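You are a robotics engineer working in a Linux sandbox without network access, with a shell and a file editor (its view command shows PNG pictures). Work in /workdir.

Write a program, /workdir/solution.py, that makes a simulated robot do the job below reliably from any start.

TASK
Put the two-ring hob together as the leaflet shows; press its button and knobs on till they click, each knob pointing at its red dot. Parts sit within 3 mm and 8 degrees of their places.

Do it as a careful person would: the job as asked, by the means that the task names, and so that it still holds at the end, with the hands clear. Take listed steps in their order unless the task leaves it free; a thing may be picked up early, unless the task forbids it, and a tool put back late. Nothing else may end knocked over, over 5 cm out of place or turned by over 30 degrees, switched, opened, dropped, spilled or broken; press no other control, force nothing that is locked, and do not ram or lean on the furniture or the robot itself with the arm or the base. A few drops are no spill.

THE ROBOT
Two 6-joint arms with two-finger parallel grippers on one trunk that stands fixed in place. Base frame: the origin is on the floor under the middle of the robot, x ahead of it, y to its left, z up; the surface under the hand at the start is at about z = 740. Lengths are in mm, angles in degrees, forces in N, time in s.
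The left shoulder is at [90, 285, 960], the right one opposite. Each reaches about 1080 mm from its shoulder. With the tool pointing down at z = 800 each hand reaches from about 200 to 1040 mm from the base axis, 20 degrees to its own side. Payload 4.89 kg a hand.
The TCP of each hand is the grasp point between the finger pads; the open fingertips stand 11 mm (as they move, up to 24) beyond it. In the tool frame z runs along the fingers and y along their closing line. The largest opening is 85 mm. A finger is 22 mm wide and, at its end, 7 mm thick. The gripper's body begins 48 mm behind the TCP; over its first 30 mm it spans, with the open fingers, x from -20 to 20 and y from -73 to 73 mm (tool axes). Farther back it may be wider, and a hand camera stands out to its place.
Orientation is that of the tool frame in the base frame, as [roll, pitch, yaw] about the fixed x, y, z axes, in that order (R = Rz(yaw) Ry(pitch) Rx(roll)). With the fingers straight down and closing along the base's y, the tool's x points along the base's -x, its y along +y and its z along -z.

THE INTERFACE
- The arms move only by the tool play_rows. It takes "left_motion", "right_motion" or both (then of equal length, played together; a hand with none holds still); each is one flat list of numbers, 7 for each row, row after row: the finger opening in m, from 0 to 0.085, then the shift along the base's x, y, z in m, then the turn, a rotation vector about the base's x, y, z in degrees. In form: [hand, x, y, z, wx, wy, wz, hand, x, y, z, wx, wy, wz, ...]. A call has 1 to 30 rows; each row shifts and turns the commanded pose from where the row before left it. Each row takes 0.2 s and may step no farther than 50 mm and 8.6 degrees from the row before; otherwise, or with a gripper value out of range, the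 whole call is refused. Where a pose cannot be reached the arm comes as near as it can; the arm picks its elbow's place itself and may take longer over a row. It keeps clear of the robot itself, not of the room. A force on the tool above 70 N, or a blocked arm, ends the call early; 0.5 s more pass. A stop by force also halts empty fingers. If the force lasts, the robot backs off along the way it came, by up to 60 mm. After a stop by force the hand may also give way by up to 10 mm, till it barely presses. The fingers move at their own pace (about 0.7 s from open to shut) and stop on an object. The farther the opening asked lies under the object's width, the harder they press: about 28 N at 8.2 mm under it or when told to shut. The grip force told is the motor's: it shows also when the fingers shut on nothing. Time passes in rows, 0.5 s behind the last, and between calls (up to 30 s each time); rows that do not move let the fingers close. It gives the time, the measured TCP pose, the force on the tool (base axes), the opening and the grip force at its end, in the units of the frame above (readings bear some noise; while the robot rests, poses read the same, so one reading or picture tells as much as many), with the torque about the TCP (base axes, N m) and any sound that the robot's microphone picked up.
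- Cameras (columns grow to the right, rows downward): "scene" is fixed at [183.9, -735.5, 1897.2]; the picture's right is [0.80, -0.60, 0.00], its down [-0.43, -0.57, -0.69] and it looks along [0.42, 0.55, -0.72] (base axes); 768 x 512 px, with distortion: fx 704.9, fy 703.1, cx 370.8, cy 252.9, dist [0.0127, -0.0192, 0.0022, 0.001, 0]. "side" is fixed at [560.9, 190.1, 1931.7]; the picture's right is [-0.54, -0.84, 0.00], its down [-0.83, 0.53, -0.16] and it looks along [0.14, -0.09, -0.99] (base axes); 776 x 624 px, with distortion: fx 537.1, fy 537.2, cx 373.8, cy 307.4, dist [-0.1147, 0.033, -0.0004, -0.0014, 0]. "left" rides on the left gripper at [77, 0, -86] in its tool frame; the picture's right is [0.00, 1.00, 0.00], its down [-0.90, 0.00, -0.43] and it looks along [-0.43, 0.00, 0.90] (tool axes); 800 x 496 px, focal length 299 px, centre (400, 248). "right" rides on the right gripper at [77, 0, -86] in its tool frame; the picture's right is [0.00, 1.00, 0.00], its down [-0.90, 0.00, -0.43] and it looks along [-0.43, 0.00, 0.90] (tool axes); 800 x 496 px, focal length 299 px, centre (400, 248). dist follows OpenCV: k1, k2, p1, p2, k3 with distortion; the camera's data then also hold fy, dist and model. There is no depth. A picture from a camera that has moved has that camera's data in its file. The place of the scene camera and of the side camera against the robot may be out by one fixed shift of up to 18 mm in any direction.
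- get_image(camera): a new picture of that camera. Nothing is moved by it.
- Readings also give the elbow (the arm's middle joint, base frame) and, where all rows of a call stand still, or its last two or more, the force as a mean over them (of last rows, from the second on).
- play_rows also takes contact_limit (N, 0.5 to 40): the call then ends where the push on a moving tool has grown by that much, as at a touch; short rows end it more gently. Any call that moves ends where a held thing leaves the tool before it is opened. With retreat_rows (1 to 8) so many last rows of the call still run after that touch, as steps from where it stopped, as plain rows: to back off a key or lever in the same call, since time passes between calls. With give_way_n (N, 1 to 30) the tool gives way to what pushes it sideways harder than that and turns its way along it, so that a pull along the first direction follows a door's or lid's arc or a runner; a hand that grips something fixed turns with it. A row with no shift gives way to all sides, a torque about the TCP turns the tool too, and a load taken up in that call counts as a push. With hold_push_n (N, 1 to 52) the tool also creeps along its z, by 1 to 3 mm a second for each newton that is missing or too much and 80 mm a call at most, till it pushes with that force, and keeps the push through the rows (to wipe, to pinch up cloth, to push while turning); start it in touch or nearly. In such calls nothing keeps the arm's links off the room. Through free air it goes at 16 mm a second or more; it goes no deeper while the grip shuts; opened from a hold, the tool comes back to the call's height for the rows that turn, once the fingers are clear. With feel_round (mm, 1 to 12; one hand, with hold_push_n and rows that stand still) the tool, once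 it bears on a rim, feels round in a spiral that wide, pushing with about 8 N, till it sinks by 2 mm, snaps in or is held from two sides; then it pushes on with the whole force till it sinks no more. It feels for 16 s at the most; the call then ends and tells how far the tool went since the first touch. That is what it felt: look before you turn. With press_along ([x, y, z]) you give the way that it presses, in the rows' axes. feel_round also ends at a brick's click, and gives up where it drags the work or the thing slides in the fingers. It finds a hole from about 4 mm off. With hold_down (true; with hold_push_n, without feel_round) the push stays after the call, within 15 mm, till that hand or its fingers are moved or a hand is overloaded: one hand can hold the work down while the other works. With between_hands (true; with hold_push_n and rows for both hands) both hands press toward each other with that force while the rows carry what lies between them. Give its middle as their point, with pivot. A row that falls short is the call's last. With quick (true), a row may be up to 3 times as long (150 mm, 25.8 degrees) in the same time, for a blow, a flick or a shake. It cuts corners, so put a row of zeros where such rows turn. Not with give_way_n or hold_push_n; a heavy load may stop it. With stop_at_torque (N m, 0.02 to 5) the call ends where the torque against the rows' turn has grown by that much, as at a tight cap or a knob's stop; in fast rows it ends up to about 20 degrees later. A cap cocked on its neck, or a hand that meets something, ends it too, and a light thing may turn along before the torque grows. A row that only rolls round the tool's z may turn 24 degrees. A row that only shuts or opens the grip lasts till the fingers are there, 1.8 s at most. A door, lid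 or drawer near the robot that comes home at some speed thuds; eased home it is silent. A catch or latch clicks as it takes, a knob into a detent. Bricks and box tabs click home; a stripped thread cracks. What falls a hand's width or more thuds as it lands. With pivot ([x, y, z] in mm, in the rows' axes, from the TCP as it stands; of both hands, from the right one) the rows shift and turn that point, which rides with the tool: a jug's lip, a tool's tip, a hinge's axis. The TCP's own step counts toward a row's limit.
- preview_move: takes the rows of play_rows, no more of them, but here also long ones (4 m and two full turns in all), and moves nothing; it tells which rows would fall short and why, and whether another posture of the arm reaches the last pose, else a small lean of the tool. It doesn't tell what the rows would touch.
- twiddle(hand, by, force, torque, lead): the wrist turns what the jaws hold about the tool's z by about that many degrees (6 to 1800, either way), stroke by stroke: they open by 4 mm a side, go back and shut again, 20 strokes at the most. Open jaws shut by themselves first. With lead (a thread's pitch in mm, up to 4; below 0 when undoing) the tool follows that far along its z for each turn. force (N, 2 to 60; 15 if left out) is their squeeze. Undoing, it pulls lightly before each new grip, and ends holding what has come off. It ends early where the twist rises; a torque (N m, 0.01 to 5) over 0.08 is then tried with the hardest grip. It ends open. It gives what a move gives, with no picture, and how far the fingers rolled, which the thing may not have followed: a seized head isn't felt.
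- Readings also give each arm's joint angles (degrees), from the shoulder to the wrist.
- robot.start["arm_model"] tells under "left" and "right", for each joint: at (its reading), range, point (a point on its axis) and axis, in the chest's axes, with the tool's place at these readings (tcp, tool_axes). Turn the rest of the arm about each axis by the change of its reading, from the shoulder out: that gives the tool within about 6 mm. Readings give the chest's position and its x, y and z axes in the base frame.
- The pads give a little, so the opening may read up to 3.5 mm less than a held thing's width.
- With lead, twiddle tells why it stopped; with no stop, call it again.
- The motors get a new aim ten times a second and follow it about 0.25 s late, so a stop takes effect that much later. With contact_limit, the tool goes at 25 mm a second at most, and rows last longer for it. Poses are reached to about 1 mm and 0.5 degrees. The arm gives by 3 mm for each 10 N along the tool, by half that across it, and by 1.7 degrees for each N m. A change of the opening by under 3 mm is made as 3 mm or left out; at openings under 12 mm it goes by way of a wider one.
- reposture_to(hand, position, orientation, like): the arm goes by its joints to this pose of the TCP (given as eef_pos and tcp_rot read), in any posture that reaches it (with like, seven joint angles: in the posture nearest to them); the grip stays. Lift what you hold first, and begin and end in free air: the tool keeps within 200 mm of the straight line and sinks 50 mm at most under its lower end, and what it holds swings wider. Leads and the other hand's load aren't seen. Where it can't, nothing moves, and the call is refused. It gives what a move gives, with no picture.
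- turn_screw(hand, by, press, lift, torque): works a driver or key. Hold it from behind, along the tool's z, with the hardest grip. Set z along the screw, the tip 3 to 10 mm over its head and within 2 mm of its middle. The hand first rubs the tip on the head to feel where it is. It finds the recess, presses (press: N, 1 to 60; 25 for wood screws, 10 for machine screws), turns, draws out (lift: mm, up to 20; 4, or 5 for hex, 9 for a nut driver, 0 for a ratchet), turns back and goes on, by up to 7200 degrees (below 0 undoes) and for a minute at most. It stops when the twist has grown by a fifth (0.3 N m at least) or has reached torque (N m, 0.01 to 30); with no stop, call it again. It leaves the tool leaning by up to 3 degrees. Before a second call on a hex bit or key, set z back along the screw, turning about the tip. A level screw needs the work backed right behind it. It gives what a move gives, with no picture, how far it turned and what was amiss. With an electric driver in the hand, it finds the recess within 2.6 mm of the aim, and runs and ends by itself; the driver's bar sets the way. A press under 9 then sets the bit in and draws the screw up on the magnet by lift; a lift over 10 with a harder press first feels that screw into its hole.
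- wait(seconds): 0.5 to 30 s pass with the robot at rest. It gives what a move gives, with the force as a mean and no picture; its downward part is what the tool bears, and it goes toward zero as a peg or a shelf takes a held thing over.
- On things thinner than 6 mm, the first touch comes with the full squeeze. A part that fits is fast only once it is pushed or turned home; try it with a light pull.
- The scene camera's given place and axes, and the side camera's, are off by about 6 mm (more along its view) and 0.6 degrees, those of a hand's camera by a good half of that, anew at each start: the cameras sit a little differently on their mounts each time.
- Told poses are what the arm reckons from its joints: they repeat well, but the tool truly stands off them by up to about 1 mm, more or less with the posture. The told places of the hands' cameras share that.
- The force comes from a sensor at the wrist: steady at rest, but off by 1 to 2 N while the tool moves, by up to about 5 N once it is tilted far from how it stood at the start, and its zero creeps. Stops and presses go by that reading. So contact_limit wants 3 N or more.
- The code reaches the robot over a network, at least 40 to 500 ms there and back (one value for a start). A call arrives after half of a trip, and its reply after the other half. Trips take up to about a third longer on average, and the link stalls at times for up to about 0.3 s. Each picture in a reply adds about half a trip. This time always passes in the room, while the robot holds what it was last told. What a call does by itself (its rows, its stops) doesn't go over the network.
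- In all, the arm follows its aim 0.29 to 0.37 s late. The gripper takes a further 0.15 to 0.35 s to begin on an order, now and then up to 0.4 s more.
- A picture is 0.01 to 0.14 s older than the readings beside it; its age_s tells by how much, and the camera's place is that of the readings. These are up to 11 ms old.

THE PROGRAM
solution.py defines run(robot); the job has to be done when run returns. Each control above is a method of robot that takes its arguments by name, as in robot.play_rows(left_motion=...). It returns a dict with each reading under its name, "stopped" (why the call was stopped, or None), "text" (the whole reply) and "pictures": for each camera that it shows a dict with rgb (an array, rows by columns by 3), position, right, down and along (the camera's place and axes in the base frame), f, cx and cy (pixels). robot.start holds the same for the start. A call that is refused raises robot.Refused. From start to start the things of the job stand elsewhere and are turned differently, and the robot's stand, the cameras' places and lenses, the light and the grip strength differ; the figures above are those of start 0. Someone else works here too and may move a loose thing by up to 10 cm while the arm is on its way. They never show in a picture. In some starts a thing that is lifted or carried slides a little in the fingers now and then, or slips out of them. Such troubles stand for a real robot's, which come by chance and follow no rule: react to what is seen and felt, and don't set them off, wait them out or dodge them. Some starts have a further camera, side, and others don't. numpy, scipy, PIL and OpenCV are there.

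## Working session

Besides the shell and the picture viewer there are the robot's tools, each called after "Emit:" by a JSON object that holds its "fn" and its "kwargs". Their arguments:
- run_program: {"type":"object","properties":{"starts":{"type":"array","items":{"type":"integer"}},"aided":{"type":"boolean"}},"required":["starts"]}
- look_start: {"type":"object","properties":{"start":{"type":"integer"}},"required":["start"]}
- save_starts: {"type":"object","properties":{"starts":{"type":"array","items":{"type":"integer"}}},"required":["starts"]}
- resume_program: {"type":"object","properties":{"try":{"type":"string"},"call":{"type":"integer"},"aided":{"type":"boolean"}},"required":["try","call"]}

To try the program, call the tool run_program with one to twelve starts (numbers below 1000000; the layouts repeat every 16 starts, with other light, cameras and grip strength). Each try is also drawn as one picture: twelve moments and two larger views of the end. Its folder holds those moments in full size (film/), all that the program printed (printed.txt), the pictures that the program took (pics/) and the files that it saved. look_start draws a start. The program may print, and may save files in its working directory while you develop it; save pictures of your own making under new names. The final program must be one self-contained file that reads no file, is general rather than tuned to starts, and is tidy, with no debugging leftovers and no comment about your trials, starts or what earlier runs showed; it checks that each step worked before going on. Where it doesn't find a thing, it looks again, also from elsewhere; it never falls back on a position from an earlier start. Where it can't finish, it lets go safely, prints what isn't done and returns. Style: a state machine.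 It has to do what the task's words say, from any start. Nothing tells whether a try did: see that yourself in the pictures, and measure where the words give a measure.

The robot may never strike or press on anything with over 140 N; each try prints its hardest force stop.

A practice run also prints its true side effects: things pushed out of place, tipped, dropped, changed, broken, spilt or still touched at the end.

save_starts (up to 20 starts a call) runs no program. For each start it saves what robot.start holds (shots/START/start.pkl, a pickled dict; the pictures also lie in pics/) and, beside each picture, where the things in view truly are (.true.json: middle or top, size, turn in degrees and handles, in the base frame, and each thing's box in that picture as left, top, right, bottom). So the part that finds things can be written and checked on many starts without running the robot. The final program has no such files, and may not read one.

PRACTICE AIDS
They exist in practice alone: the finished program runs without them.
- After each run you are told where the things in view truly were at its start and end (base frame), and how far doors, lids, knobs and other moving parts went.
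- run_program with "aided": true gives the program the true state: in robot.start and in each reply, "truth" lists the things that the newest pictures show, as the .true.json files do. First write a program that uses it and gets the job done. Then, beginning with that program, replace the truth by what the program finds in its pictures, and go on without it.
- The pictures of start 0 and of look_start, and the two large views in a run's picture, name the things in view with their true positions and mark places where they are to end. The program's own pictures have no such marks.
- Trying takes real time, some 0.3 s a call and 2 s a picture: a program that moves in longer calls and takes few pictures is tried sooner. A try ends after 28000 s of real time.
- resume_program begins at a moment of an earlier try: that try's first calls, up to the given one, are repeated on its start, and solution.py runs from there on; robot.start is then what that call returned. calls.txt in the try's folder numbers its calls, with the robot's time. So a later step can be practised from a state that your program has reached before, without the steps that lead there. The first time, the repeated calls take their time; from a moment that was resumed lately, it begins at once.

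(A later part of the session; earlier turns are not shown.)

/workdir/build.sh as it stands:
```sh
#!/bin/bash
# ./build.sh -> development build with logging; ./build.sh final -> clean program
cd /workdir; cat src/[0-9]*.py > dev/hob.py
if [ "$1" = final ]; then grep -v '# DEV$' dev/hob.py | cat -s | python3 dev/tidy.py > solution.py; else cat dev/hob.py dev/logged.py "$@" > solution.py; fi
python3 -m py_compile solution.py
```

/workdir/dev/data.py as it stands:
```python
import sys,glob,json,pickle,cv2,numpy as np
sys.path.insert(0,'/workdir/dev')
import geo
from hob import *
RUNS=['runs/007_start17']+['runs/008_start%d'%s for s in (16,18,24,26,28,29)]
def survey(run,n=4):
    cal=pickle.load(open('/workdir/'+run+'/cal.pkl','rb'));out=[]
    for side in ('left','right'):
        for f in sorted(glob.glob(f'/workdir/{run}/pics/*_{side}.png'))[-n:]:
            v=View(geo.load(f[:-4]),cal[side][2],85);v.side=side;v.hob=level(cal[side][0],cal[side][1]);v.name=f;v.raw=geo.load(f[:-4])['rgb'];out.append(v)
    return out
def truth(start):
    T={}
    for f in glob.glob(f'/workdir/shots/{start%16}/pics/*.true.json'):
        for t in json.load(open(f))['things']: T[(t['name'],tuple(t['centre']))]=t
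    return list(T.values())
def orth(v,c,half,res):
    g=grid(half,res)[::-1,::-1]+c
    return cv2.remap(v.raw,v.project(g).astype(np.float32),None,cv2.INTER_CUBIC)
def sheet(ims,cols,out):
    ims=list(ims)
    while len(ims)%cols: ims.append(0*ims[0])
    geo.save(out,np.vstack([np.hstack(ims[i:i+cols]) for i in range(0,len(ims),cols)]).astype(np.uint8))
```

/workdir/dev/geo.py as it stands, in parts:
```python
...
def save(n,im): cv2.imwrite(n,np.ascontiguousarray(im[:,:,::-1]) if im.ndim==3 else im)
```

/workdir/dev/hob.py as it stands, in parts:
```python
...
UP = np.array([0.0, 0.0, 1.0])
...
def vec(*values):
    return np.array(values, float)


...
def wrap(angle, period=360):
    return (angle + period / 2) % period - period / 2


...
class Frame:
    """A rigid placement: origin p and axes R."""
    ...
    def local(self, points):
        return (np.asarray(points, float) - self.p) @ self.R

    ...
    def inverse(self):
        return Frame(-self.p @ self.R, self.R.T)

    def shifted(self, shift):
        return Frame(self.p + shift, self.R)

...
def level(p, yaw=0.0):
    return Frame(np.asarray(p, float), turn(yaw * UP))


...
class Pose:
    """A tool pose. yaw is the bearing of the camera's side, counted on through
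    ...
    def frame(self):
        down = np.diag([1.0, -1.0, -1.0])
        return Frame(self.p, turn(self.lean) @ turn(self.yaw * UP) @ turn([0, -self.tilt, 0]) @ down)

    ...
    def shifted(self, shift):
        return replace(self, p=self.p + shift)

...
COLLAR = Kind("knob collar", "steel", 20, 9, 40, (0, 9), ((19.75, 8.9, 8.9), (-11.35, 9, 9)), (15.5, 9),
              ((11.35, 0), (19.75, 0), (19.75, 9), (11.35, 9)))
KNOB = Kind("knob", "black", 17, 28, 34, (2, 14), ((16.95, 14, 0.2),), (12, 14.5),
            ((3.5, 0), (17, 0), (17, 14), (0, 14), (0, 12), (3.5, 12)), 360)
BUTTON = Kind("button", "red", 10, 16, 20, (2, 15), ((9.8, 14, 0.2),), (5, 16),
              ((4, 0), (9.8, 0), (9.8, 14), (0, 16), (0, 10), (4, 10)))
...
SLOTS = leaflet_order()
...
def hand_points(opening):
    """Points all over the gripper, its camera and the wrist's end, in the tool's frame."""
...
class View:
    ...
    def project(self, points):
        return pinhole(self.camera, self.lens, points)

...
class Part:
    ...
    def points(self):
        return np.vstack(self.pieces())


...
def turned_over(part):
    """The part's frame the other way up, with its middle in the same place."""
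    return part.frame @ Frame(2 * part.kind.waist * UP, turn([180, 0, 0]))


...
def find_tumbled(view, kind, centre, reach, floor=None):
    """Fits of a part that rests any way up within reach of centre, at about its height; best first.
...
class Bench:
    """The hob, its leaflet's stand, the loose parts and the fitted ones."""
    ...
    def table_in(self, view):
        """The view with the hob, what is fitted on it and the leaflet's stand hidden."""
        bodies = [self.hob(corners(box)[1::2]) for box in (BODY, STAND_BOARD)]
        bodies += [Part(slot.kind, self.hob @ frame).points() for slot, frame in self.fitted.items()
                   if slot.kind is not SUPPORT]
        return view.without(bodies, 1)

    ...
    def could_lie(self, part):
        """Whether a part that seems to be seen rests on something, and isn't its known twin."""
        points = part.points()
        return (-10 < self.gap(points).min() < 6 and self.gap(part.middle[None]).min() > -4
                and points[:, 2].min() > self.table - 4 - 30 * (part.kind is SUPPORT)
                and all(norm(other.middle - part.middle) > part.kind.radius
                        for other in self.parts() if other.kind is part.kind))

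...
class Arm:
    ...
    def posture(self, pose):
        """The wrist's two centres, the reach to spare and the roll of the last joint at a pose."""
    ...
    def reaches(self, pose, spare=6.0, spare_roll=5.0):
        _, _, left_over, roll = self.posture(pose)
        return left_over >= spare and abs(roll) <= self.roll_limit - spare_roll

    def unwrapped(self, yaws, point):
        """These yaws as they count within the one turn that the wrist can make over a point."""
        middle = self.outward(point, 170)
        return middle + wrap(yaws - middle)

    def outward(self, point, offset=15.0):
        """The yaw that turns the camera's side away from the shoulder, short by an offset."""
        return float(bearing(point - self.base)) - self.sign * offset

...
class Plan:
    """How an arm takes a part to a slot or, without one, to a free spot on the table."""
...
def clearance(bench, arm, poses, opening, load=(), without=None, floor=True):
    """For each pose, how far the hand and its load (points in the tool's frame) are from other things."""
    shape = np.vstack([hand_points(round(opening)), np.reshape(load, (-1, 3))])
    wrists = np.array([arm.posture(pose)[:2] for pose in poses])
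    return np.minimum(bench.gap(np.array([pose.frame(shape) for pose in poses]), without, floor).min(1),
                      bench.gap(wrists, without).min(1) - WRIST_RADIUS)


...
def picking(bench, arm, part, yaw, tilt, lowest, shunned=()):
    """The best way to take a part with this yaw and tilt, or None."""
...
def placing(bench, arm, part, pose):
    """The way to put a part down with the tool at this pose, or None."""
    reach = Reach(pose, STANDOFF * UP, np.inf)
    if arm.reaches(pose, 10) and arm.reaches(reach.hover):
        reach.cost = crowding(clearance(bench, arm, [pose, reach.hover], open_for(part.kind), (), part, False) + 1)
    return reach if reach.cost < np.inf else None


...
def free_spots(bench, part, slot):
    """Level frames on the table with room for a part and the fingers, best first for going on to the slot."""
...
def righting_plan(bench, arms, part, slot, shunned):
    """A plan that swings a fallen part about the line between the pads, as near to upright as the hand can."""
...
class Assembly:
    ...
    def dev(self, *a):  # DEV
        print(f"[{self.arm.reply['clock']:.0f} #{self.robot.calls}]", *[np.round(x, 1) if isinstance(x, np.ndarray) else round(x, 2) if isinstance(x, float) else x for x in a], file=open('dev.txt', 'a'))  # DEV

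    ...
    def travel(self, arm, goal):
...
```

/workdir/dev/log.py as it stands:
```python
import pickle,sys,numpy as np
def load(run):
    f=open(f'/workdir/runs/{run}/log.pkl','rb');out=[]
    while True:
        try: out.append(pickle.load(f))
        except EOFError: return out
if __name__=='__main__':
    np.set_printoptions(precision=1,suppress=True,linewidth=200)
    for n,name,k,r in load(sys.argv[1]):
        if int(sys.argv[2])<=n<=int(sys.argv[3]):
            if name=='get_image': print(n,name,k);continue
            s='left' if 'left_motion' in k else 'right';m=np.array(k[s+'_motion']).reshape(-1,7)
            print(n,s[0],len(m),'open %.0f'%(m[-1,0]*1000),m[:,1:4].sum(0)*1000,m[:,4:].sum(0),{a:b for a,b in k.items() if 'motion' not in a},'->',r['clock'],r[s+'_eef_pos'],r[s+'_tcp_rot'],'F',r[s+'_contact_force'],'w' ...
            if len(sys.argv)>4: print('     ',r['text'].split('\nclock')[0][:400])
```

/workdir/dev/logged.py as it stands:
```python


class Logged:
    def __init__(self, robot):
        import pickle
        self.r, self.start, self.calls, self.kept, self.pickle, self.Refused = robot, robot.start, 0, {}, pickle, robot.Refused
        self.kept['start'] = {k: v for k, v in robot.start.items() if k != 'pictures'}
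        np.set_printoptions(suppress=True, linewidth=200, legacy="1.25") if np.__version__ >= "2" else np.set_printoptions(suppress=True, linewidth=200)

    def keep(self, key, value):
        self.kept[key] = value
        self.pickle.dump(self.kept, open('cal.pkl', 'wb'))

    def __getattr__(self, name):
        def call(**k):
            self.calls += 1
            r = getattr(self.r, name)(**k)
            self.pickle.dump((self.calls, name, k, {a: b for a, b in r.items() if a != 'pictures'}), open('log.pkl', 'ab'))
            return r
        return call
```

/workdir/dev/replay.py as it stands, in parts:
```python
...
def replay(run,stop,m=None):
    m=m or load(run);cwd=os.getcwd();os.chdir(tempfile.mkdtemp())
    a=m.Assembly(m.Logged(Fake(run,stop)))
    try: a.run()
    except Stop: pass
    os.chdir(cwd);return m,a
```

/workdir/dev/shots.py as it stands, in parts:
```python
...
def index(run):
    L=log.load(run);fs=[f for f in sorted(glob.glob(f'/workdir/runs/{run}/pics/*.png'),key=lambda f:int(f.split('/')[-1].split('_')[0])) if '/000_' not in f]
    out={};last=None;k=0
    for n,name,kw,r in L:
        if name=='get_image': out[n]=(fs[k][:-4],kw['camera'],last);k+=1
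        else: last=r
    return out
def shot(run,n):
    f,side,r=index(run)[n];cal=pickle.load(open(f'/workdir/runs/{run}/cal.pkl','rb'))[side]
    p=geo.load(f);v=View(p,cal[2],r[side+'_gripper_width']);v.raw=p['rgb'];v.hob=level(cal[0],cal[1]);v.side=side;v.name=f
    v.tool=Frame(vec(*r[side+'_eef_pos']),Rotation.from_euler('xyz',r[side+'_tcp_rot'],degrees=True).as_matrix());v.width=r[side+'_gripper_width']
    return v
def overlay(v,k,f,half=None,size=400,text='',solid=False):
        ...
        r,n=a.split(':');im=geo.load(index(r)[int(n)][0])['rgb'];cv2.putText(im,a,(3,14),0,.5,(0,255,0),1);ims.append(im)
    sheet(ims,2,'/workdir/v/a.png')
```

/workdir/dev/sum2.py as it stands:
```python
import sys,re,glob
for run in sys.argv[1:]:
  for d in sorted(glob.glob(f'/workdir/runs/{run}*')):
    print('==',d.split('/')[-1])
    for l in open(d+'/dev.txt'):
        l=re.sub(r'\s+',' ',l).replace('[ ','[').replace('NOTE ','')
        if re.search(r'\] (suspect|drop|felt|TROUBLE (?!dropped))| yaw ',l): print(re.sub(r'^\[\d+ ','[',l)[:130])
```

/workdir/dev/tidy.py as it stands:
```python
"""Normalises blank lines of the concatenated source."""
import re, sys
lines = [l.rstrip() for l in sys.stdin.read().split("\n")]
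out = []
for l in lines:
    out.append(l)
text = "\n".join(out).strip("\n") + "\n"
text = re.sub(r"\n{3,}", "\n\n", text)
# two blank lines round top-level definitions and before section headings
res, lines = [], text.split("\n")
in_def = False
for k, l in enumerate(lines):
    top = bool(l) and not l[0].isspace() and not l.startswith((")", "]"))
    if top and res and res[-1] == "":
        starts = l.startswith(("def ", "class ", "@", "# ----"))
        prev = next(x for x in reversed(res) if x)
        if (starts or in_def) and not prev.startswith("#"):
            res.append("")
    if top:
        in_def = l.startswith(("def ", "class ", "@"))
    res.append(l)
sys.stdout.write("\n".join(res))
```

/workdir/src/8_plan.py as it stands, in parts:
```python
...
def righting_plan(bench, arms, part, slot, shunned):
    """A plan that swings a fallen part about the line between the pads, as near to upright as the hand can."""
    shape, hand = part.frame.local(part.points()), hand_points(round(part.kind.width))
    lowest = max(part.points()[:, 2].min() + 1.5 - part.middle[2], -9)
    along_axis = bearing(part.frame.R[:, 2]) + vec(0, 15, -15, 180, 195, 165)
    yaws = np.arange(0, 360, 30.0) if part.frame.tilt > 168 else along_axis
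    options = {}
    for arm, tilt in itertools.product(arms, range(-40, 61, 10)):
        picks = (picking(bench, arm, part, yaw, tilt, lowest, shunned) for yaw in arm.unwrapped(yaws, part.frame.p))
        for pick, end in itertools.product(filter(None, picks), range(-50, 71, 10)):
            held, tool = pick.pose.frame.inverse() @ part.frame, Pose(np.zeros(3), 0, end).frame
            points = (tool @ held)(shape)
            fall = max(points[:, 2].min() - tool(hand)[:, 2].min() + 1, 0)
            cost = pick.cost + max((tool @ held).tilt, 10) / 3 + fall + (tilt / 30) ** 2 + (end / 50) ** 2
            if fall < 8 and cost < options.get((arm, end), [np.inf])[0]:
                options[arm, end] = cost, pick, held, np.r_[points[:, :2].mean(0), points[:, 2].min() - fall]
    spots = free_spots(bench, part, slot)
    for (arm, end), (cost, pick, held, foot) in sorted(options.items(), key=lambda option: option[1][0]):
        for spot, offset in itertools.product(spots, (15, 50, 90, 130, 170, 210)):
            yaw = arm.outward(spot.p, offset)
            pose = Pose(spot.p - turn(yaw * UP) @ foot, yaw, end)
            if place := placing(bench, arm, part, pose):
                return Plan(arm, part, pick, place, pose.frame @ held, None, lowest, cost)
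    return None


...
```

```bash
cd /workdir && cat > dev/exp_flip.py <<'EOF'


SLOTS[:] = [s for s in SLOTS if s.kind in FIRST] + [s for s in SLOTS if s.kind not in FIRST]


class Flipper(Assembly):
    flipped = []
    flipping = False

    def choose(self):
        if all(s in self.bench.fitted for s in SLOTS if s.kind in FIRST):
            return self.finish
        nxt = super().choose()
        self.flipping = False
        if nxt == self.approach and self.slot not in self.flipped and self.slot.kind not in SPARED:
            self.flipped.append(self.slot)
            part = self.plan.part
            true = part.frame
            part.frame = turned_over(part)
            plan = righting_plan(self.bench, self.arms, part, self.slot, [])
            part.frame = true
            self.dev('NOTE flip', plan.pick.pose.tilt, plan.place.pose.tilt)
            plan.lowest = 1.5
            self.plan, self.flipping = plan, True
        return nxt

    def give_up(self):
        self.dev('NOTE GAVE UP')
        super().give_up()
        self.bench.fitted[self.slot] = self.slot.seat
        self.failures = 0
        return self.choose

    def carry(self):
        if self.flipping:
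            self.travel(self.arm, self.plan.place.hover)
            self.plan.goal = self.plan.place.pose.frame @ self.held
            return self.lower
        return super().carry()


def run(robot):
    Flipper(Logged(robot)).run()
EOF
cat > dev/cfg.py <<'EOF'


FIRST, SPARED = (COLLAR, KNOB, BUTTON), (COLLAR,)
MOST_FAILURES = 5
SEARCH_SIDES = SEARCH_SIDES[:2]
EOF
./build.sh dev/cfg.py dev/exp_flip.py
```

```text
(no output)
```

Emit:
{"fn": "run_program", "kwargs": {"starts": [1,5]}}

```text
start 1: the program crashed; ended at 187 s after 105 calls; force stops 0; side effects: none; picture: runs/018_start1/film.png
truly, at the start (base frame, mm): drip dish middle [778.0, 448.0, 747.0], turned -116.0 degrees; large burner middle [1069.0, -294.0, 753.0], turned 81.0 degrees; large flame ring middle [871.0, 248.0, 747.0], turned -89.0 degrees; large burner cap middle [734.0, -291.0, 747.0], turned -79.0 degrees; pan support middle [973.0, 390.0, 775.0], turned 38.0 degrees; knob collar middle [753.0, 299.0, 744.0], turned -73.0 degrees; drip dish middle [751.0, -415.0, 747.0], turned 110.0 degrees; small burner middle [947.0, 250.0, 753.0], turned -99.0 degrees; small flame ring middle [900.0, -251.0, 747.0], turned 47.0 degrees; small burner cap middle [753.0, 190.0, 747.0], turned 42.0 degrees; pan support middle [931.0, -373.0, 775.0], turned -93.0 degrees; knob collar middle [751.0, -139.0, 744.0], turned 12.0 degrees; gas knob middle [713.0, 58.0, 754.0], turned 130.0 degrees; gas knob middle [698.0, -58.0, 754.0], turned 115.0 degrees; igniter button middle [774.0, 64.0, 748.0], turned -75.0 degrees
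truly, at the end (base frame, mm): drip dish middle [778.0, 448.0, 747.0], turned -116.0 degrees; large burner middle [1069.0, -294.0, 753.0], turned 81.0 degrees; large flame ring middle [871.0, 248.0, 747.0], turned -89.0 degrees; large burner cap middle [734.0, -291.0, 747.0], turned -79.0 degrees; pan support middle [973.0, 390.0, 775.0], turned 38.0 degrees; knob collar middle [835.0, 77.0, 814.0], turned -82.0 degrees; drip dish middle [751.0, -415.0, 747.0], turned 110.0 degrees; small burner middle [947.0, 250.0, 753.0], turned -99.0 degrees; small flame ring middle [900.0, -251.0, 747.0], turned 47.0 degrees; small burner cap middle [753.0, 190.0, 747.0], turned 42.0 degrees; pan support middle [931.0, -373.0, 775.0], turned -93.0 degrees; knob collar middle [834.0, -66.0, 814.0], turned 12.0 degrees; gas knob middle [713.0, 58.0, 754.0], turned 130.0 degrees; gas knob middle [698.0, -58.0, 754.0], turned 115.0 degrees; igniter button middle [774.0, 64.0, 748.0], turned -75.0 degrees; two-ring hob middle [921.0, 5.0, 786.0], turned -90.0 degrees
Traceback (most recent call last):
  File "solution.py", line 1871, in run
    Flipper(Logged(robot)).run()
    ~~~~~~~~~~~~~~~~~~~~~~~~~~^^
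  File "solution.py", line 1381, in run
    state = state()
  File "solution.py", line 1850, in choose
    self.dev('NOTE flip', plan.pick.pose.tilt, plan.place.pose.tilt)
                          ^^^^^^^^^
AttributeError: 'NoneType' object has no attribute 'pick'

start 5: the program crashed; ended at 191 s after 96 calls; force stops 0; side effects: none; picture: runs/018_start5/film.png
truly, at the start (base frame, mm): drip dish middle [617.0, 270.0, 747.0], turned -104.0 degrees; large burner middle [841.0, -284.0, 753.0], turned -80.0 degrees; large flame ring middle [912.0, 319.0, 747.0], turned 43.0 degrees; large burner cap middle [573.0, -324.0, 747.0], turned -91.0 degrees; pan support middle [783.0, 319.0, 775.0], turned 93.0 degrees; knob collar middle [644.0, 414.0, 744.0], turned -160.0 degrees; drip dish middle [597.0, -442.0, 747.0], turned -86.0 degrees; small burner middle [862.0, 192.0, 753.0], turned 142.0 degrees; small flame ring middle [739.0, -285.0, 747.0], turned -83.0 degrees; small burner cap middle [543.0, -66.0, 747.0], turned -39.0 degrees; pan support middle [781.0, -424.0, 775.0], turned 84.0 degrees; knob collar middle [598.0, -255.0, 744.0], turned 6.0 degrees; gas knob middle [611.0, -29.0, 754.0], turned -88.0 degrees; gas knob middle [600.0, -136.0, 754.0], turned 62.0 degrees; igniter button middle [569.0, 87.0, 748.0], turned 71.0 degrees; two-ring hob middle [772.0, -45.0, 786.0], turned -90.0 degrees
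truly, at the end (base frame, mm): drip dish middle [617.0, 270.0, 747.0], turned -104.0 degrees; large burner middle [841.0, -284.0, 753.0], turned -80.0 degrees; large flame ring middle [912.0, 319.0, 747.0], turned 43.0 degrees; large burner cap middle [573.0, -324.0, 747.0], turned -91.0 degrees; pan support middle [783.0, 319.0, 775.0], turned 93.0 degrees; knob collar middle [685.0, 27.0, 814.0], turned 175.0 degrees; drip dish middle [597.0, -442.0, 747.0], turned -86.0 degrees; small burner middle [862.0, 192.0, 753.0], turned 142.0 degrees; small flame ring middle [739.0, -285.0, 747.0], turned -83.0 degrees; small burner cap middle [543.0, -66.0, 747.0], turned -39.0 degrees; pan support middle [781.0, -424.0, 775.0], turned 84.0 degrees; knob collar middle [684.0, -116.0, 814.0], turned 17.0 degrees; gas knob middle [611.0, -29.0, 754.0], turned -88.0 degrees; gas knob middle [600.0, -136.0, 754.0], turned 62.0 degrees; igniter button middle [569.0, 87.0, 748.0], turned 71.0 degrees; two-ring hob middle [772.0, -45.0, 786.0], turned -90.0 degrees
Traceback (most recent call last):
  File "solution.py", line 1871, in run
    Flipper(Logged(robot)).run()
    ~~~~~~~~~~~~~~~~~~~~~~~~~~^^
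  File "solution.py", line 1381, in run
    state = state()
  File "solution.py", line 1850, in choose
    self.dev('NOTE flip', plan.pick.pose.tilt, plan.place.pose.tilt)
                          ^^^^^^^^^
AttributeError: 'NoneType' object has no attribute 'pick'
```

```bash
cd /workdir && python3 - <<'EOF'
s=open('dev/exp_flip.py').read()
i=s.index("            true = part.frame"); j=s.index("        return nxt")
s=s[:i]+'''            for tilt, arm, yaw, spot in itertools.product((-40, -30), self.arms, np.arange(0, 360, 15.0), free_spots(self.bench, part, self.slot)[:3]):
                pick = picking(self.bench, arm, part, arm.unwrapped(yaw, part.frame.p), tilt, 1.5)
                if not pick: continue
                held = pick.pose.frame.inverse() @ part.frame
                pose = Pose(np.zeros(3), arm.outward(spot.p, 15), 70)
                pts = (pose.frame @ held)(part.frame.local(part.points()))
                low = min(pts[:, 2].min(), pose.frame(hand_points(round(part.kind.width)))[:, 2].min() - 1)
                pose = pose.shifted(spot.p - np.r_[pts[:, :2].mean(0), low])
                place = placing(self.bench, arm, part, pose)
                if place:
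                    self.dev('NOTE flip', tilt, wrap(yaw - part.frame.yaw))
                    self.plan, self.flipping = Plan(arm, part, pick, place, pose.frame @ held, None, 1.5, 0), True
                    break
'''+s[j:]
open('dev/exp_flip.py','w').write(s)
EOF
./build.sh dev/cfg.py dev/exp_flip.py
```

```text
(no output)
```

Emit:
{"fn": "run_program", "kwargs": {"starts": [1,5]}}

```text
start 1: the program ran to its end; ended at 370 s after 207 calls; force stops 0; side effects: none; picture: runs/019_start1/film.png
truly, at the start (base frame, mm): drip dish middle [778.0, 448.0, 747.0], turned -116.0 degrees; large burner middle [1069.0, -294.0, 753.0], turned 81.0 degrees; large flame ring middle [871.0, 248.0, 747.0], turned -89.0 degrees; large burner cap middle [734.0, -291.0, 747.0], turned -79.0 degrees; pan support middle [973.0, 390.0, 775.0], turned 38.0 degrees; knob collar middle [753.0, 299.0, 744.0], turned -73.0 degrees; drip dish middle [751.0, -415.0, 747.0], turned 110.0 degrees; small burner middle [947.0, 250.0, 753.0], turned -99.0 degrees; small flame ring middle [900.0, -251.0, 747.0], turned 47.0 degrees; small burner cap middle [753.0, 190.0, 747.0], turned 42.0 degrees; pan support middle [931.0, -373.0, 775.0], turned -93.0 degrees; knob collar middle [751.0, -139.0, 744.0], turned 12.0 degrees; gas knob middle [713.0, 58.0, 754.0], turned 130.0 degrees; gas knob middle [698.0, -58.0, 754.0], turned 115.0 degrees; igniter button middle [774.0, 64.0, 748.0], turned -75.0 degrees
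truly, at the end (base frame, mm): drip dish middle [778.0, 448.0, 747.0], turned -116.0 degrees; large burner middle [1069.0, -294.0, 753.0], turned 81.0 degrees; large flame ring middle [871.0, 248.0, 747.0], turned -89.0 degrees; large burner cap middle [734.0, -291.0, 747.0], turned -79.0 degrees; pan support middle [973.0, 390.0, 775.0], turned 38.0 degrees; knob collar middle [835.0, 77.0, 814.0], turned -93.0 degrees; drip dish middle [751.0, -415.0, 747.0], turned 110.0 degrees; small burner middle [947.0, 250.0, 753.0], turned -99.0 degrees; small flame ring middle [900.0, -251.0, 747.0], turned 47.0 degrees; small burner cap middle [753.0, 190.0, 747.0], turned 42.0 degrees; pan support middle [931.0, -373.0, 775.0], turned -93.0 degrees; knob collar middle [834.0, -66.0, 814.0], turned 12.0 degrees; gas knob middle [834.0, 77.0, 833.0], turned -91.0 degrees; gas knob middle [834.0, -67.0, 833.0], turned -91.0 degrees; igniter button middle [834.0, 5.0, 819.0], turned -69.0 degrees
left knob collar: the part is no longer where it was
Not done: left drip dish, right drip dish, large burner, small burner, large flame ring, small flame ring, large cap, small cap, left pan support, right pan support

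start 5: the program ran to its end; ended at 346 s after 181 calls; force stops 0; side effects: none; picture: runs/019_start5/film.png
truly, at the start (base frame, mm): drip dish middle [617.0, 270.0, 747.0], turned -104.0 degrees; large burner middle [841.0, -284.0, 753.0], turned -80.0 degrees; large flame ring middle [912.0, 319.0, 747.0], turned 43.0 degrees; large burner cap middle [573.0, -324.0, 747.0], turned -91.0 degrees; pan support middle [783.0, 319.0, 775.0], turned 93.0 degrees; knob collar middle [644.0, 414.0, 744.0], turned -160.0 degrees; drip dish middle [597.0, -442.0, 747.0], turned -86.0 degrees; small burner middle [862.0, 192.0, 753.0], turned 142.0 degrees; small flame ring middle [739.0, -285.0, 747.0], turned -83.0 degrees; small burner cap middle [543.0, -66.0, 747.0], turned -39.0 degrees; pan support middle [781.0, -424.0, 775.0], turned 84.0 degrees; knob collar middle [598.0, -255.0, 744.0], turned 6.0 degrees; gas knob middle [611.0, -29.0, 754.0], turned -88.0 degrees; gas knob middle [600.0, -136.0, 754.0], turned 62.0 degrees; igniter button middle [569.0, 87.0, 748.0], turned 71.0 degrees; two-ring hob middle [772.0, -45.0, 786.0], turned -90.0 degrees
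truly, at the end (base frame, mm): drip dish middle [617.0, 270.0, 747.0], turned -104.0 degrees; large burner middle [841.0, -284.0, 753.0], turned -80.0 degrees; large flame ring middle [912.0, 319.0, 747.0], turned 43.0 degrees; large burner cap middle [573.0, -324.0, 747.0], turned -91.0 degrees; pan support middle [783.0, 319.0, 775.0], turned 93.0 degrees; knob collar middle [685.0, 27.0, 814.0], turned 176.0 degrees; drip dish middle [597.0, -442.0, 747.0], turned -86.0 degrees; small burner middle [862.0, 192.0, 753.0], turned 142.0 degrees; small flame ring middle [739.0, -285.0, 747.0], turned -83.0 degrees; small burner cap middle [543.0, -66.0, 747.0], turned -39.0 degrees; pan support middle [781.0, -424.0, 775.0], turned 84.0 degrees; knob collar middle [685.0, -117.0, 814.0], turned 17.0 degrees; gas knob middle [684.0, 27.0, 833.0], turned -92.0 degrees; gas knob middle [684.0, -117.0, 833.0], turned -90.0 degrees; igniter button middle [684.0, -45.0, 819.0], turned 68.0 degrees; spray face middle [730.0, 680.0, 833.0], turned -90.0 degrees
Not done: left drip dish, right drip dish, large burner, small burner, large flame ring, small flame ring, large cap, small cap, left pan support, right pan support
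```

```bash
cd /workdir && python3 dev/sum2.py 019 | cut -c1-120; grep -h flip runs/019*/dev.txt
```

```text
== 019_start1
[#57] left knob collar left yaw -20.0 -30.0 tilt 0 0 cost 0.29 
[#64] TROUBLE the part is no longer where it was 
[#79] suspect [842.6 318.3 745.1] 0 0.99 -> [842.6 317.9 745.3] 179 0.96 104 
[#79] left knob collar left yaw -120.0 -140.0 tilt 0 0 cost 0.3 
[#100] right knob collar right yaw 30.0 30.0 tilt 0 0 cost 0.31 
[#124] left knob left yaw -170.0 -30.5 tilt 10 10 cost 3.76 
[#151] right knob right yaw 70.0 230.3 tilt 10 10 cost 3.77 
[#176] igniter button left yaw -180.0 -180.0 tilt 0 0 cost 0.99 
== 019_start5
[#53] left knob collar left yaw -10.0 -40.0 tilt 0 0 cost 0.27 
[#75] right knob collar right yaw 20.0 30.0 tilt 0 0 cost 0.3 
[#98] left knob left yaw -170.0 -171.8 tilt 0 0 cost 2.4 
[#125] right knob right yaw 180.0 28.0 tilt 10 10 cost 3.86 
[#147] felt [0.1 -0.7 1.7] [-1.8 -0.1 1.5] stopped in row 8 (right hand): it sank and bears again, or is held from two s
[#153] igniter button left yaw -90.0 -90.0 tilt 0 0 cost 0.05 
```

```bash
cd /workdir/dev && cat > t34.py <<'EOF'
import replay,itertools,numpy as np
m,a=replay.replay('019_start5',99)
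globals().update({k:v for k,v in vars(m).items() if not k.startswith('__')})
part=a.plan.part;b=a.bench
print(part.kind.name,b.hob.local(part.frame.p),[b.hob.local(s.p).round() for s in free_spots(b,part,a.slot)])
for tilt in (-40,-30,-20):
  for arm in a.arms:
    print(tilt,arm.side,[int(y) for y in np.arange(0,360,15.) if picking(b,arm,part,arm.unwrapped(y,part.frame.p),tilt,1.5)])
arm=a.arms[0]
pick=next(filter(None,(picking(b,arm,part,arm.unwrapped(y,part.frame.p),t,1.5) for t in (-40,-30,-20) for y in np.arange(0,360,15.))))
held = pick.pose.frame.inverse() @ part.frame
for spot in free_spots(b,part,a.slot):
  for off in (15,50,90,130):
    pose = Pose(np.zeros(3), arm.outward(spot.p, off), 70)
    pts = (pose.frame @ held)(part.frame.local(part.points()))
    low = min(pts[:, 2].min(), pose.frame(hand_points(round(part.kind.width)))[:, 2].min() - 1)
    pose = pose.shifted(spot.p - np.r_[pts[:, :2].mean(0), low])
    print(off,arm.reaches(pose,10),clearance(b,arm,[pose],44,(),part,False).round(1),end=' | ')
  print()
EOF
python3 t34.py
```

```text
knob [-176.72491039   15.83082898  -70.        ] [array([-228.,   60.,  -70.]), array([-228., -160.,  -70.]), array([-208.,  200.,  -70.]), array([-128., -260.,  -70.]), array([-68., 260., -70.]), array([-168.,   80.,  -70.])]
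-40 left [120, 135, 150, 165, 180, 195, 210, 225, 240]
-40 right [120, 135, 150, 165, 180, 195, 210, 225, 240]
-30 left [135, 150, 165, 180, 195, 210, 225]
-30 right [135, 150, 165, 180, 195, 210, 225]
-20 left [135, 150, 165, 180, 195, 210, 225]
-20 right [135, 150, 165, 180, 195, 210, 225]
15 True [-51.3] | 50 True [0.7] | 90 True [-2.4] | 130 True [-50.3] | 
15 True [-53.1] | 50 True [-11.8] | 90 True [-31.8] | 130 False [-31.8] | 
15 True [-49.8] | 50 True [0.3] | 90 True [-14.2] | 130 True [-20.1] | 
15 True [-53.8] | 50 True [-94.2] | 90 False [-31.8] | 130 False [-34.7] | 
15 True [-52.1] | 50 True [-2.6] | 90 True [-2.3] | 130 False [-54.3] | 
15 True [-52.] | 50 True [0.2] | 90 True [-16.8] | 130 False [-31.8] | 
```

```bash
cd /workdir/dev && cat >> t34.py <<'EOF'
b.loose=[part]
for spot in free_spots(b,part,a.slot)[:4]:
 for end in (70,60):
  print(b.hob.local(spot.p).round(),end,end=': ')
  for off in range(-10,200,15):
    pose = Pose(np.zeros(3), arm.outward(spot.p, off), end)
    pts = (pose.frame @ held)(part.frame.local(part.points()))
    low = min(pts[:, 2].min(), pose.frame(hand_points(round(part.kind.width)))[:, 2].min() - 1)
    pose = pose.shifted(spot.p - np.r_[pts[:, :2].mean(0), low])
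    print('%d:%s%.0f'%(off,'' if arm.reaches(pose,10) else 'x',clearance(b,arm,[pose],44,(),part,False)[0]),end=' ')
  print()
print(arm.posture(pose),arm.wrist_link,arm.hand_length)
EOF
python3 t34.py | tail -10
```

```text
15 True [-52.] | 50 True [0.2] | 90 True [-16.8] | 130 False [-31.8] | 
[-228.   60.  -70.] 70: -10:x-56 5:-54 20:-49 35:-31 50:20 65:10 80:1 95:-7 110:-32 125:-43 140:-41 155:x-32 170:x-38 185:x-32 
[-228.   60.  -70.] 60: -10:x-7 5:-4 20:4 35:24 50:32 65:11 80:0 95:0 110:-2 125:-2 140:0 155:-3 170:x0 185:x-3 
[-228.  -20.  -70.] 70: -10:x-56 5:x-55 20:-50 35:-36 50:6 65:-22 80:-32 95:-32 110:-50 125:x-32 140:x-32 155:x-50 170:x-32 185:x-28 
[-228.  -20.  -70.] 60: -10:x-7 5:-5 20:2 35:19 50:24 65:5 80:-4 95:-4 110:-4 125:1 140:x-3 155:x-4 170:x-3 185:x-1 
[-228.  120.  -70.] 70: -10:x-56 5:-54 20:-47 35:-26 50:32 65:18 80:1 95:0 110:0 125:-28 140:-32 155:-50 170:-32 185:x-32 
[-228.  120.  -70.] 60: -10:x-7 5:-4 20:6 35:28 50:39 65:18 80:1 95:1 110:0 125:0 140:-0 155:-3 170:-3 185:-3 
[-208.  -80.  -70.] 70: -10:x-56 5:x-55 20:-51 35:-40 50:-6 65:-32 80:-32 95:-47 110:x-32 125:x-32 140:x-40 155:x-32 170:x-17 185:x0 
[-208.  -80.  -70.] 60: -10:x-7 5:-5 20:1 35:16 50:1 65:0 80:-3 95:-4 110:-3 125:x0 140:x-9 155:x-3 170:x-4 185:x0 
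(array([ 723.60501702, -301.41092546,  884.75535359]), array([ 769.74707575, -165.71889539,  970.89164765]), -103.15994343755006, -5.913307320388611) 99.99370000000006 241.89999999999998
```

```bash
cd /workdir && sed -i 's/(15, 50, 90, 130, 170, 210))/(15, 55, 45, 65, 90, 130, 170))/' src/8_plan.py && sed -i 's/arm.outward(spot.p, 15), 70/arm.outward(spot.p, 55), 70/; s/self.slot)\[:3\])/self.slot))/' dev/exp_flip.py && ./build.sh dev/cfg.py dev/exp_flip.py
```

```text
(no output)
```

Emit:
{"fn": "run_program", "kwargs": {"starts": [1,5]}}

```text
start 1: the program ran to its end; ended at 728 s after 376 calls; force stops 0; side effects: none; picture: runs/020_start1/film.png
truly, at the start (base frame, mm): drip dish middle [778.0, 448.0, 747.0], turned -116.0 degrees; large burner middle [1069.0, -294.0, 753.0], turned 81.0 degrees; large flame ring middle [871.0, 248.0, 747.0], turned -89.0 degrees; large burner cap middle [734.0, -291.0, 747.0], turned -79.0 degrees; pan support middle [973.0, 390.0, 775.0], turned 38.0 degrees; knob collar middle [753.0, 299.0, 744.0], turned -73.0 degrees; drip dish middle [751.0, -415.0, 747.0], turned 110.0 degrees; small burner middle [947.0, 250.0, 753.0], turned -99.0 degrees; small flame ring middle [900.0, -251.0, 747.0], turned 47.0 degrees; small burner cap middle [753.0, 190.0, 747.0], turned 42.0 degrees; pan support middle [931.0, -373.0, 775.0], turned -93.0 degrees; knob collar middle [751.0, -139.0, 744.0], turned 12.0 degrees; gas knob middle [713.0, 58.0, 754.0], turned 130.0 degrees; gas knob middle [698.0, -58.0, 754.0], turned 115.0 degrees; igniter button middle [774.0, 64.0, 748.0], turned -75.0 degrees
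truly, at the end (base frame, mm): drip dish middle [778.0, 448.0, 747.0], turned -116.0 degrees; large burner middle [1069.0, -294.0, 753.0], turned 81.0 degrees; large flame ring middle [871.0, 248.0, 747.0], turned -89.0 degrees; large burner cap middle [734.0, -291.0, 747.0], turned -79.0 degrees; pan support middle [973.0, 390.0, 775.0], turned 38.0 degrees; knob collar middle [834.0, 77.0, 814.0], turned -83.0 degrees; drip dish middle [751.0, -415.0, 747.0], turned 110.0 degrees; small burner middle [947.0, 250.0, 753.0], turned -99.0 degrees; small flame ring middle [900.0, -251.0, 747.0], turned 47.0 degrees; small burner cap middle [753.0, 190.0, 747.0], turned 42.0 degrees; pan support middle [931.0, -373.0, 775.0], turned -93.0 degrees; knob collar middle [834.0, -66.0, 814.0], turned 13.0 degrees; gas knob middle [706.0, 260.0, 757.0], turned 21.0 degrees; gas knob middle [834.0, 77.0, 833.0], turned -92.0 degrees; igniter button middle [834.0, 5.0, 819.0], turned 132.0 degrees
left knob: the part is no longer where it was
left knob: the fingers didn't close on the part as planned
left knob: the part is no longer where it was
left knob: the left arm stopped in row 6 (left hand): the held thing left the tool; the commanded pose is now the measured one
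right knob: no grasp of the part is free
right knob: the fingers didn't close on the part as planned
right knob: the fingers didn't close on the part as planned
right knob: the fingers didn't close on the part as planned
right knob: the grasp is no longer free
right knob: the grasp is no longer free
igniter button: the left arm stopped in row 8 (left hand): the held thing left the tool; the commanded pose is now the measured one
Not done: left drip dish, right drip dish, large burner, small burner, large flame ring, small flame ring, large cap, small cap, left pan support, right pan support

start 5: the program ran to its end; ended at 776 s after 391 calls; force stops 0; side effects: none; picture: runs/020_start5/film.png
truly, at the start (base frame, mm): drip dish middle [617.0, 270.0, 747.0], turned -104.0 degrees; large burner middle [841.0, -284.0, 753.0], turned -80.0 degrees; large flame ring middle [912.0, 319.0, 747.0], turned 43.0 degrees; large burner cap middle [573.0, -324.0, 747.0], turned -91.0 degrees; pan support middle [783.0, 319.0, 775.0], turned 93.0 degrees; knob collar middle [644.0, 414.0, 744.0], turned -160.0 degrees; drip dish middle [597.0, -442.0, 747.0], turned -86.0 degrees; small burner middle [862.0, 192.0, 753.0], turned 142.0 degrees; small flame ring middle [739.0, -285.0, 747.0], turned -83.0 degrees; small burner cap middle [543.0, -66.0, 747.0], turned -39.0 degrees; pan support middle [781.0, -424.0, 775.0], turned 84.0 degrees; knob collar middle [598.0, -255.0, 744.0], turned 6.0 degrees; gas knob middle [611.0, -29.0, 754.0], turned -88.0 degrees; gas knob middle [600.0, -136.0, 754.0], turned 62.0 degrees; igniter button middle [569.0, 87.0, 748.0], turned 71.0 degrees; two-ring hob middle [772.0, -45.0, 786.0], turned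 -90.0 degrees
truly, at the end (base frame, mm): drip dish middle [617.0, 270.0, 747.0], turned -104.0 degrees; large burner middle [841.0, -284.0, 753.0], turned -80.0 degrees; large flame ring middle [912.0, 319.0, 747.0], turned 43.0 degrees; large burner cap middle [573.0, -324.0, 747.0], turned -91.0 degrees; pan support middle [783.0, 319.0, 775.0], turned 93.0 degrees; knob collar middle [684.0, 27.0, 814.0], turned 170.0 degrees; drip dish middle [597.0, -442.0, 747.0], turned -86.0 degrees; small burner middle [862.0, 192.0, 753.0], turned 142.0 degrees; small flame ring middle [739.0, -285.0, 747.0], turned -83.0 degrees; small burner cap middle [543.0, -66.0, 747.0], turned -39.0 degrees; pan support middle [781.0, -424.0, 775.0], turned 84.0 degrees; knob collar middle [684.0, -116.0, 814.0], turned 17.0 degrees; gas knob middle [684.0, -117.0, 833.0], turned -90.0 degrees; gas knob middle [684.0, 27.0, 833.0], turned -90.0 degrees; igniter button middle [684.0, -45.0, 819.0], turned 65.0 degrees; spray face middle [730.0, 680.0, 833.0], turned -90.0 degrees
Not done: left drip dish, right drip dish, large burner, small burner, large flame ring, small flame ring, large cap, small cap, left pan support, right pan support
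```

```bash
cd /workdir && python3 dev/sum2.py 020 | cut -c1-120; grep -h flip runs/020*/dev.txt
```

```text
== 020_start1
[#55] left knob collar left yaw -20.0 -30.0 tilt 0 0 cost 0.29 
[#81] right knob collar right yaw 30.0 30.0 tilt 0 0 cost 0.33 
[#106] left knob left yaw -170.0 -25.9 tilt 10 10 cost 3.81 
[#140] suspect [773.1 438.5 765.7] 179 0.73 -> [778.2 448.1 759.6] 14 0.73 26 
[#140] left knob left STAGE yaw -160.0 -190.0 tilt 10 10 cost 8.32 
[#143] TROUBLE the part is no longer where it was 
[#156] suspect [778.1 448.5 761.8] 11 0.98 -> [778.3 448. 759.8] 12 0.75 31 
[#156] left knob left STAGE yaw -30.0 -60.0 tilt -10 -10 cost 6.66 
[#167] TROUBLE the fingers didn't close on the part as planned 
[#168] left knob left STAGE yaw -210.0 -240.0 tilt 20 20 cost 5.8 
[#171] TROUBLE the part is no longer where it was 
[#184] suspect [778.2 448.3 754.6] 34 0.87 -> [777.9 448.6 756.4] 21 0.71 24 
[#184] left knob left yaw -190.0 -32.8 tilt 10 10 cost 3.95 
[#194] TROUBLE the left arm stopped in row 6 (left hand): the held thing left the tool; the commanded pose is now the me
[#207] suspect [695.6 -58.6 747.7] 0 0.85 -> [695.5 -58.4 748.1] 3 0.89 52 
[#207] left knob left yaw -110.0 -306.9 tilt 10 10 cost 4.3 
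[#228] felt [-0.1 0.1 1.6] [-0.4 -0.7 2. ] stopped in row 8 (left hand): it sank and bears again, or is held from two si
[#234] TROUBLE no grasp of the part is free 
[#248] suspect [777.8 448.3 761.5] 10 0.98 -> [777.9 447.8 759.7] 12 0.77 33 
[#248] right knob left yaw -240.0 -352.3 tilt 10 10 cost 9.8 
[#259] TROUBLE the fingers didn't close on the part as planned 
[#260] right knob left STAGE yaw -60.0 -100.0 tilt -10 -10 cost 9.24 
[#271] TROUBLE the fingers didn't close on the part as planned 
[#272] right knob left STAGE yaw -250.0 -290.0 tilt 28 28 cost 8.33 
[#282] TROUBLE the fingers didn't close on the part as planned 
[#283] right knob left STAGE yaw -90.0 -130.0 tilt 10 10 cost 9.32 
[#286] TROUBLE the grasp is no longer free 
[#287] right knob left STAGE yaw -70.0 -110.0 tilt -30 -30 cost 9.92 
[#290] TROUBLE the grasp is no longer free 
[#290] igniter button left yaw -180.0 -180.0 tilt 0 0 cost 1.0 
[#322] suspect [742.4 -2.9 752. ] 97 0.96 -> [742.6 -3.4 750.4] 88 0.97 36 
[#322] igniter button left STAGE yaw -71.43 -45.27 tilt 60 -20 cost 9.86 
[#335] TROUBLE the left arm stopped in row 8 (left hand): the held thing left the tool; the commanded pose is now the me
[#348] suspect [756.9 8. 747.7] 0 0.94 -> [756.7 7.9 748. ] 2 0.98 37 
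[#348] igniter button left yaw -160.0 -160.0 tilt 0 0 cost 0.37 
== 020_start5
[#51] left knob collar left yaw -110.0 -140.0 tilt 0 0 cost 0.26 
[#74] right knob collar right yaw 20.0 30.0 tilt 0 0 cost 0.3 
[#100] left knob left yaw -170.0 -172.2 tilt 0 0 cost 2.3 
[#132] suspect [567.5 19.5 755.8] 131 0.85 -> [566.9 19.7 756.9] 132 0.85 49 
[#132] left knob right STAGE yaw 94.25 84.88 tilt -30 70 cost 14.25 
[#164] suspect [543.3 -146.3 747.1] 0 0.9 -> [542.7 -146.2 748.2] 4 0.9 50 
[#164] left knob left yaw -160.0 -311.8 tilt 0 0 cost 3.87 
[#190] right knob right yaw 60.0 234.3 tilt 0 0 cost 3.92 
[#220] suspect [577.8 22.3 757.3] 131 0.9 -> [577.2 22.3 758. ] 132 0.88 55 
[#220] right knob right STAGE yaw 89.1 82.93 tilt -40 70 cost 14.53 
[#250] suspect [584.9 -147.7 747.1] 0 0.98 -> [584.5 -147.7 748. ] 3 0.91 53 
[#250] right knob right yaw 40.0 48.4 tilt 10 10 cost 2.06 
[#274] igniter button left yaw -90.0 -90.0 tilt 0 0 cost 0.05 
[#304] suspect [603.5 -117.8 749.2] 12 0.72 -> [602.4 -117.2 750.6] 88 0.93 32 
[#304] igniter button right STAGE yaw 71.4 92.87 tilt 60 -20 cost 9.82 
[#333] suspect [594.8 -3.1 747.1] 0 0.73 -> [593.3 -3.1 749.1] 2 0.11 -37 
[#342] suspect [595.1 -2.5 746.8] 6 0.96 -> [593.9 -2.7 748.1] 8 0.11 -37 
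[#351] suspect [657.7 -114. 823.5] 112 0.8 -> [659.6 -116.5 821.3] 97 0.47 -6 
[#365] suspect [552.8 34.7 747. ] 0 0.88 -> [551.9 34.5 747.3] 2 0.99 39 
[#365] igniter button left yaw -100.0 -100.0 tilt 0 0 cost 0.03 
[185 #106] NOTE flip -40 -140.97
[566 #290] NOTE flip -40 135.0
[186 #100] NOTE flip -40 117.77
[374 #190] NOTE flip -40 -110.64
[544 #274] NOTE flip -40 60.0
```

```bash
cd /workdir/dev && cat > t35.py <<'EOF'
from shots import *
import replay,hob as H
run='020_start1'
ix=[n for n in index(run) if 120<n<160];print(ix)
m,a=replay.replay(run,ix[0]+4)
b=Bench(level(a.bench.hob.p,a.bench.hob.yaw))
ims=[]
for n in ix[:1]+[n for n in ix if 143<n<148][:1]:
    v=shot(run,n);c=vec(706,260,b.table)
    print(n,v.project(c))
    fits=find_tumbled(b.table_in(v),KNOB,c,200,b.floor)
    for f in fits[:6]: print(f.middle,round(f.frame.tilt),round(f.share,2),round(f.evidence,1),f.count,b.could_lie(f))
    fits=find_tumbled(b.table_in(v),KNOB,c,25,b.floor)
    for f in fits[:3]: print('  near',f.middle,round(f.frame.tilt),round(f.share,2),round(f.evidence,1),f.count,b.could_lie(f))
    ims.append(overlay(v,KNOB,fits[0].frame if fits else Frame(c),solid=True))
    ims.append(cv2.resize(v.raw,(645,400)))
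geo.save('/workdir/v/a.png',np.vstack([np.hstack(ims[:2]),np.hstack(ims[2:])]))
EOF
python3 t35.py
```

```text
[131, 134, 137, 140, 143, 147, 150, 153, 156, 159]
left knob: the left arm fell short of its poseTraceback (most recent call last):
  File "/workdir/dev/t35.py", line 5, in <module>
    m,a=replay.replay(run,ix[0]+4)
        ~~~~~~~~~~~~~^^^^^^^^^^^^^
  File "/workdir/dev/replay.py", line 27, in replay
    try: a.run()
         ~~~~~^^
  File "/workdir/runs/020_start1/solution.py", line 1381, in run
    state = state()
  File "/workdir/runs/020_start1/solution.py", line 1759, in recover
    arm.move(arm.raised(arm.pose, arm.pose.p[2] + 25), 15)
    ~~~~~~~~^^^^^^^^^^^^^^^^^^^^^^^^^^^^^^^^^^^^^^^^^^^^^^
  File "/workdir/runs/020_start1/solution.py", line 1065, in move
    if self.stroke(goal, step, touch):
       ~~~~~~~~~~~^^^^^^^^^^^^^^^^^^^
  File "/workdir/runs/020_start1/solution.py", line 1082, in stroke
    stopped = self.play(rows[first:first + 30], **options)["stopped"]
              ~~~~~~~~~^^^^^^^^^^^^^^^^^^^^^^^^^^^^^^^^^^^
  File "/workdir/runs/020_start1/solution.py", line 1060, in play
    return self.note(self.robot.play_rows(**{self.side + "_motion": motion}, **options))
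                     ~~~~~~~~~~~~~~~~~~~~^^^^^^^^^^^^^^^^^^^^^^^^^^^^^^^^^^^^^^^^^^^^^^
  File "/workdir/runs/020_start1/solution.py", line 1820, in call
    r = getattr(self.r, name)(**k)
  File "/workdir/dev/replay.py", line 17, in call
    assert nm==name,(n,nm,name)
           ^^^^^^^^
AssertionError: (113, 'get_image', 'play_rows')
```

View /workdir/v/a.png

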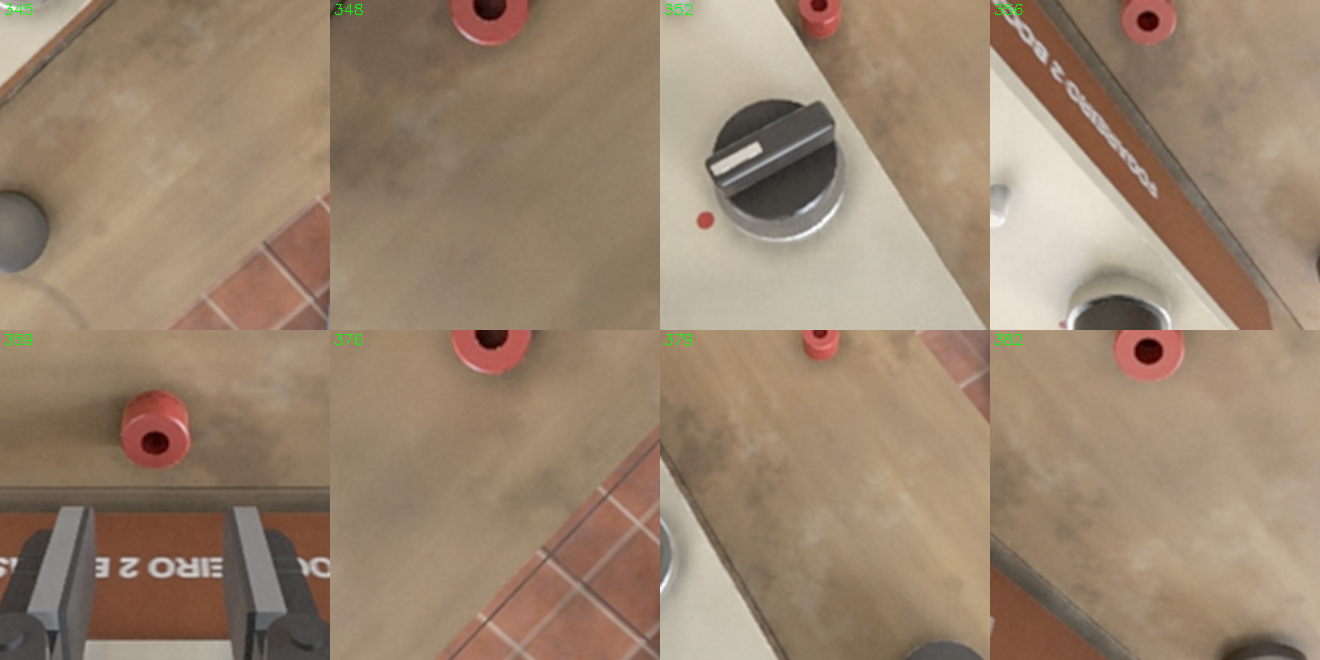

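```bash
cd /workdir/dev && sed -i 's/^m,a=replay.*$//; s/^b=Bench.*/b=Bench(shot(run,131).hob)/' t35.py && python3 t35.py
```

```text
[131, 134, 137, 140, 143, 147, 150, 153, 156, 159]
131 [402.87 190.11]
[774.13 441.12 751.48] 19 0.78 12.3 54 True
[632.82 224.38 760.53] 93 0.79 10.3 43 True
[630.64 387.51 758.86] 72 0.81 9.7 37 True
[866.18 248.16 746.48] 17 0.75 9.6 48 False
[631.83 387.75 757.98] 94 0.77 9.3 43 True
[632.8  224.07 760.19] 93 0.76 8.9 42 True
  near [707.11 258.12 756.09] 55 0.69 6.6 48 True
  near [703.63 268.59 758.11] 87 0.71 4.6 28 True
  near [707.19 256.07 754.38] 43 0.63 3.9 51 True
147 [602.12 219.41]
[778.   448.35 761.65] 10 1.0 21.1 47 False
[777.69 448.32 761.28] 9 0.91 17.1 47 False
[777.62 448.45 760.64] 8 0.91 17.1 47 False
[778.17 448.45 760.73] 12 0.91 15.8 44 False
[778.38 448.59 752.54] 30 0.82 15.2 56 True
[777.52 448.55 760.54] 7 0.87 15.2 47 False
  near [707.81 254.85 756.21] 79 0.75 10.9 53 True
  near [707.67 254.71 756.05] 101 0.74 10.6 57 True
  near [704.77 266.26 759.63] 76 0.76 8.9 42 True
```

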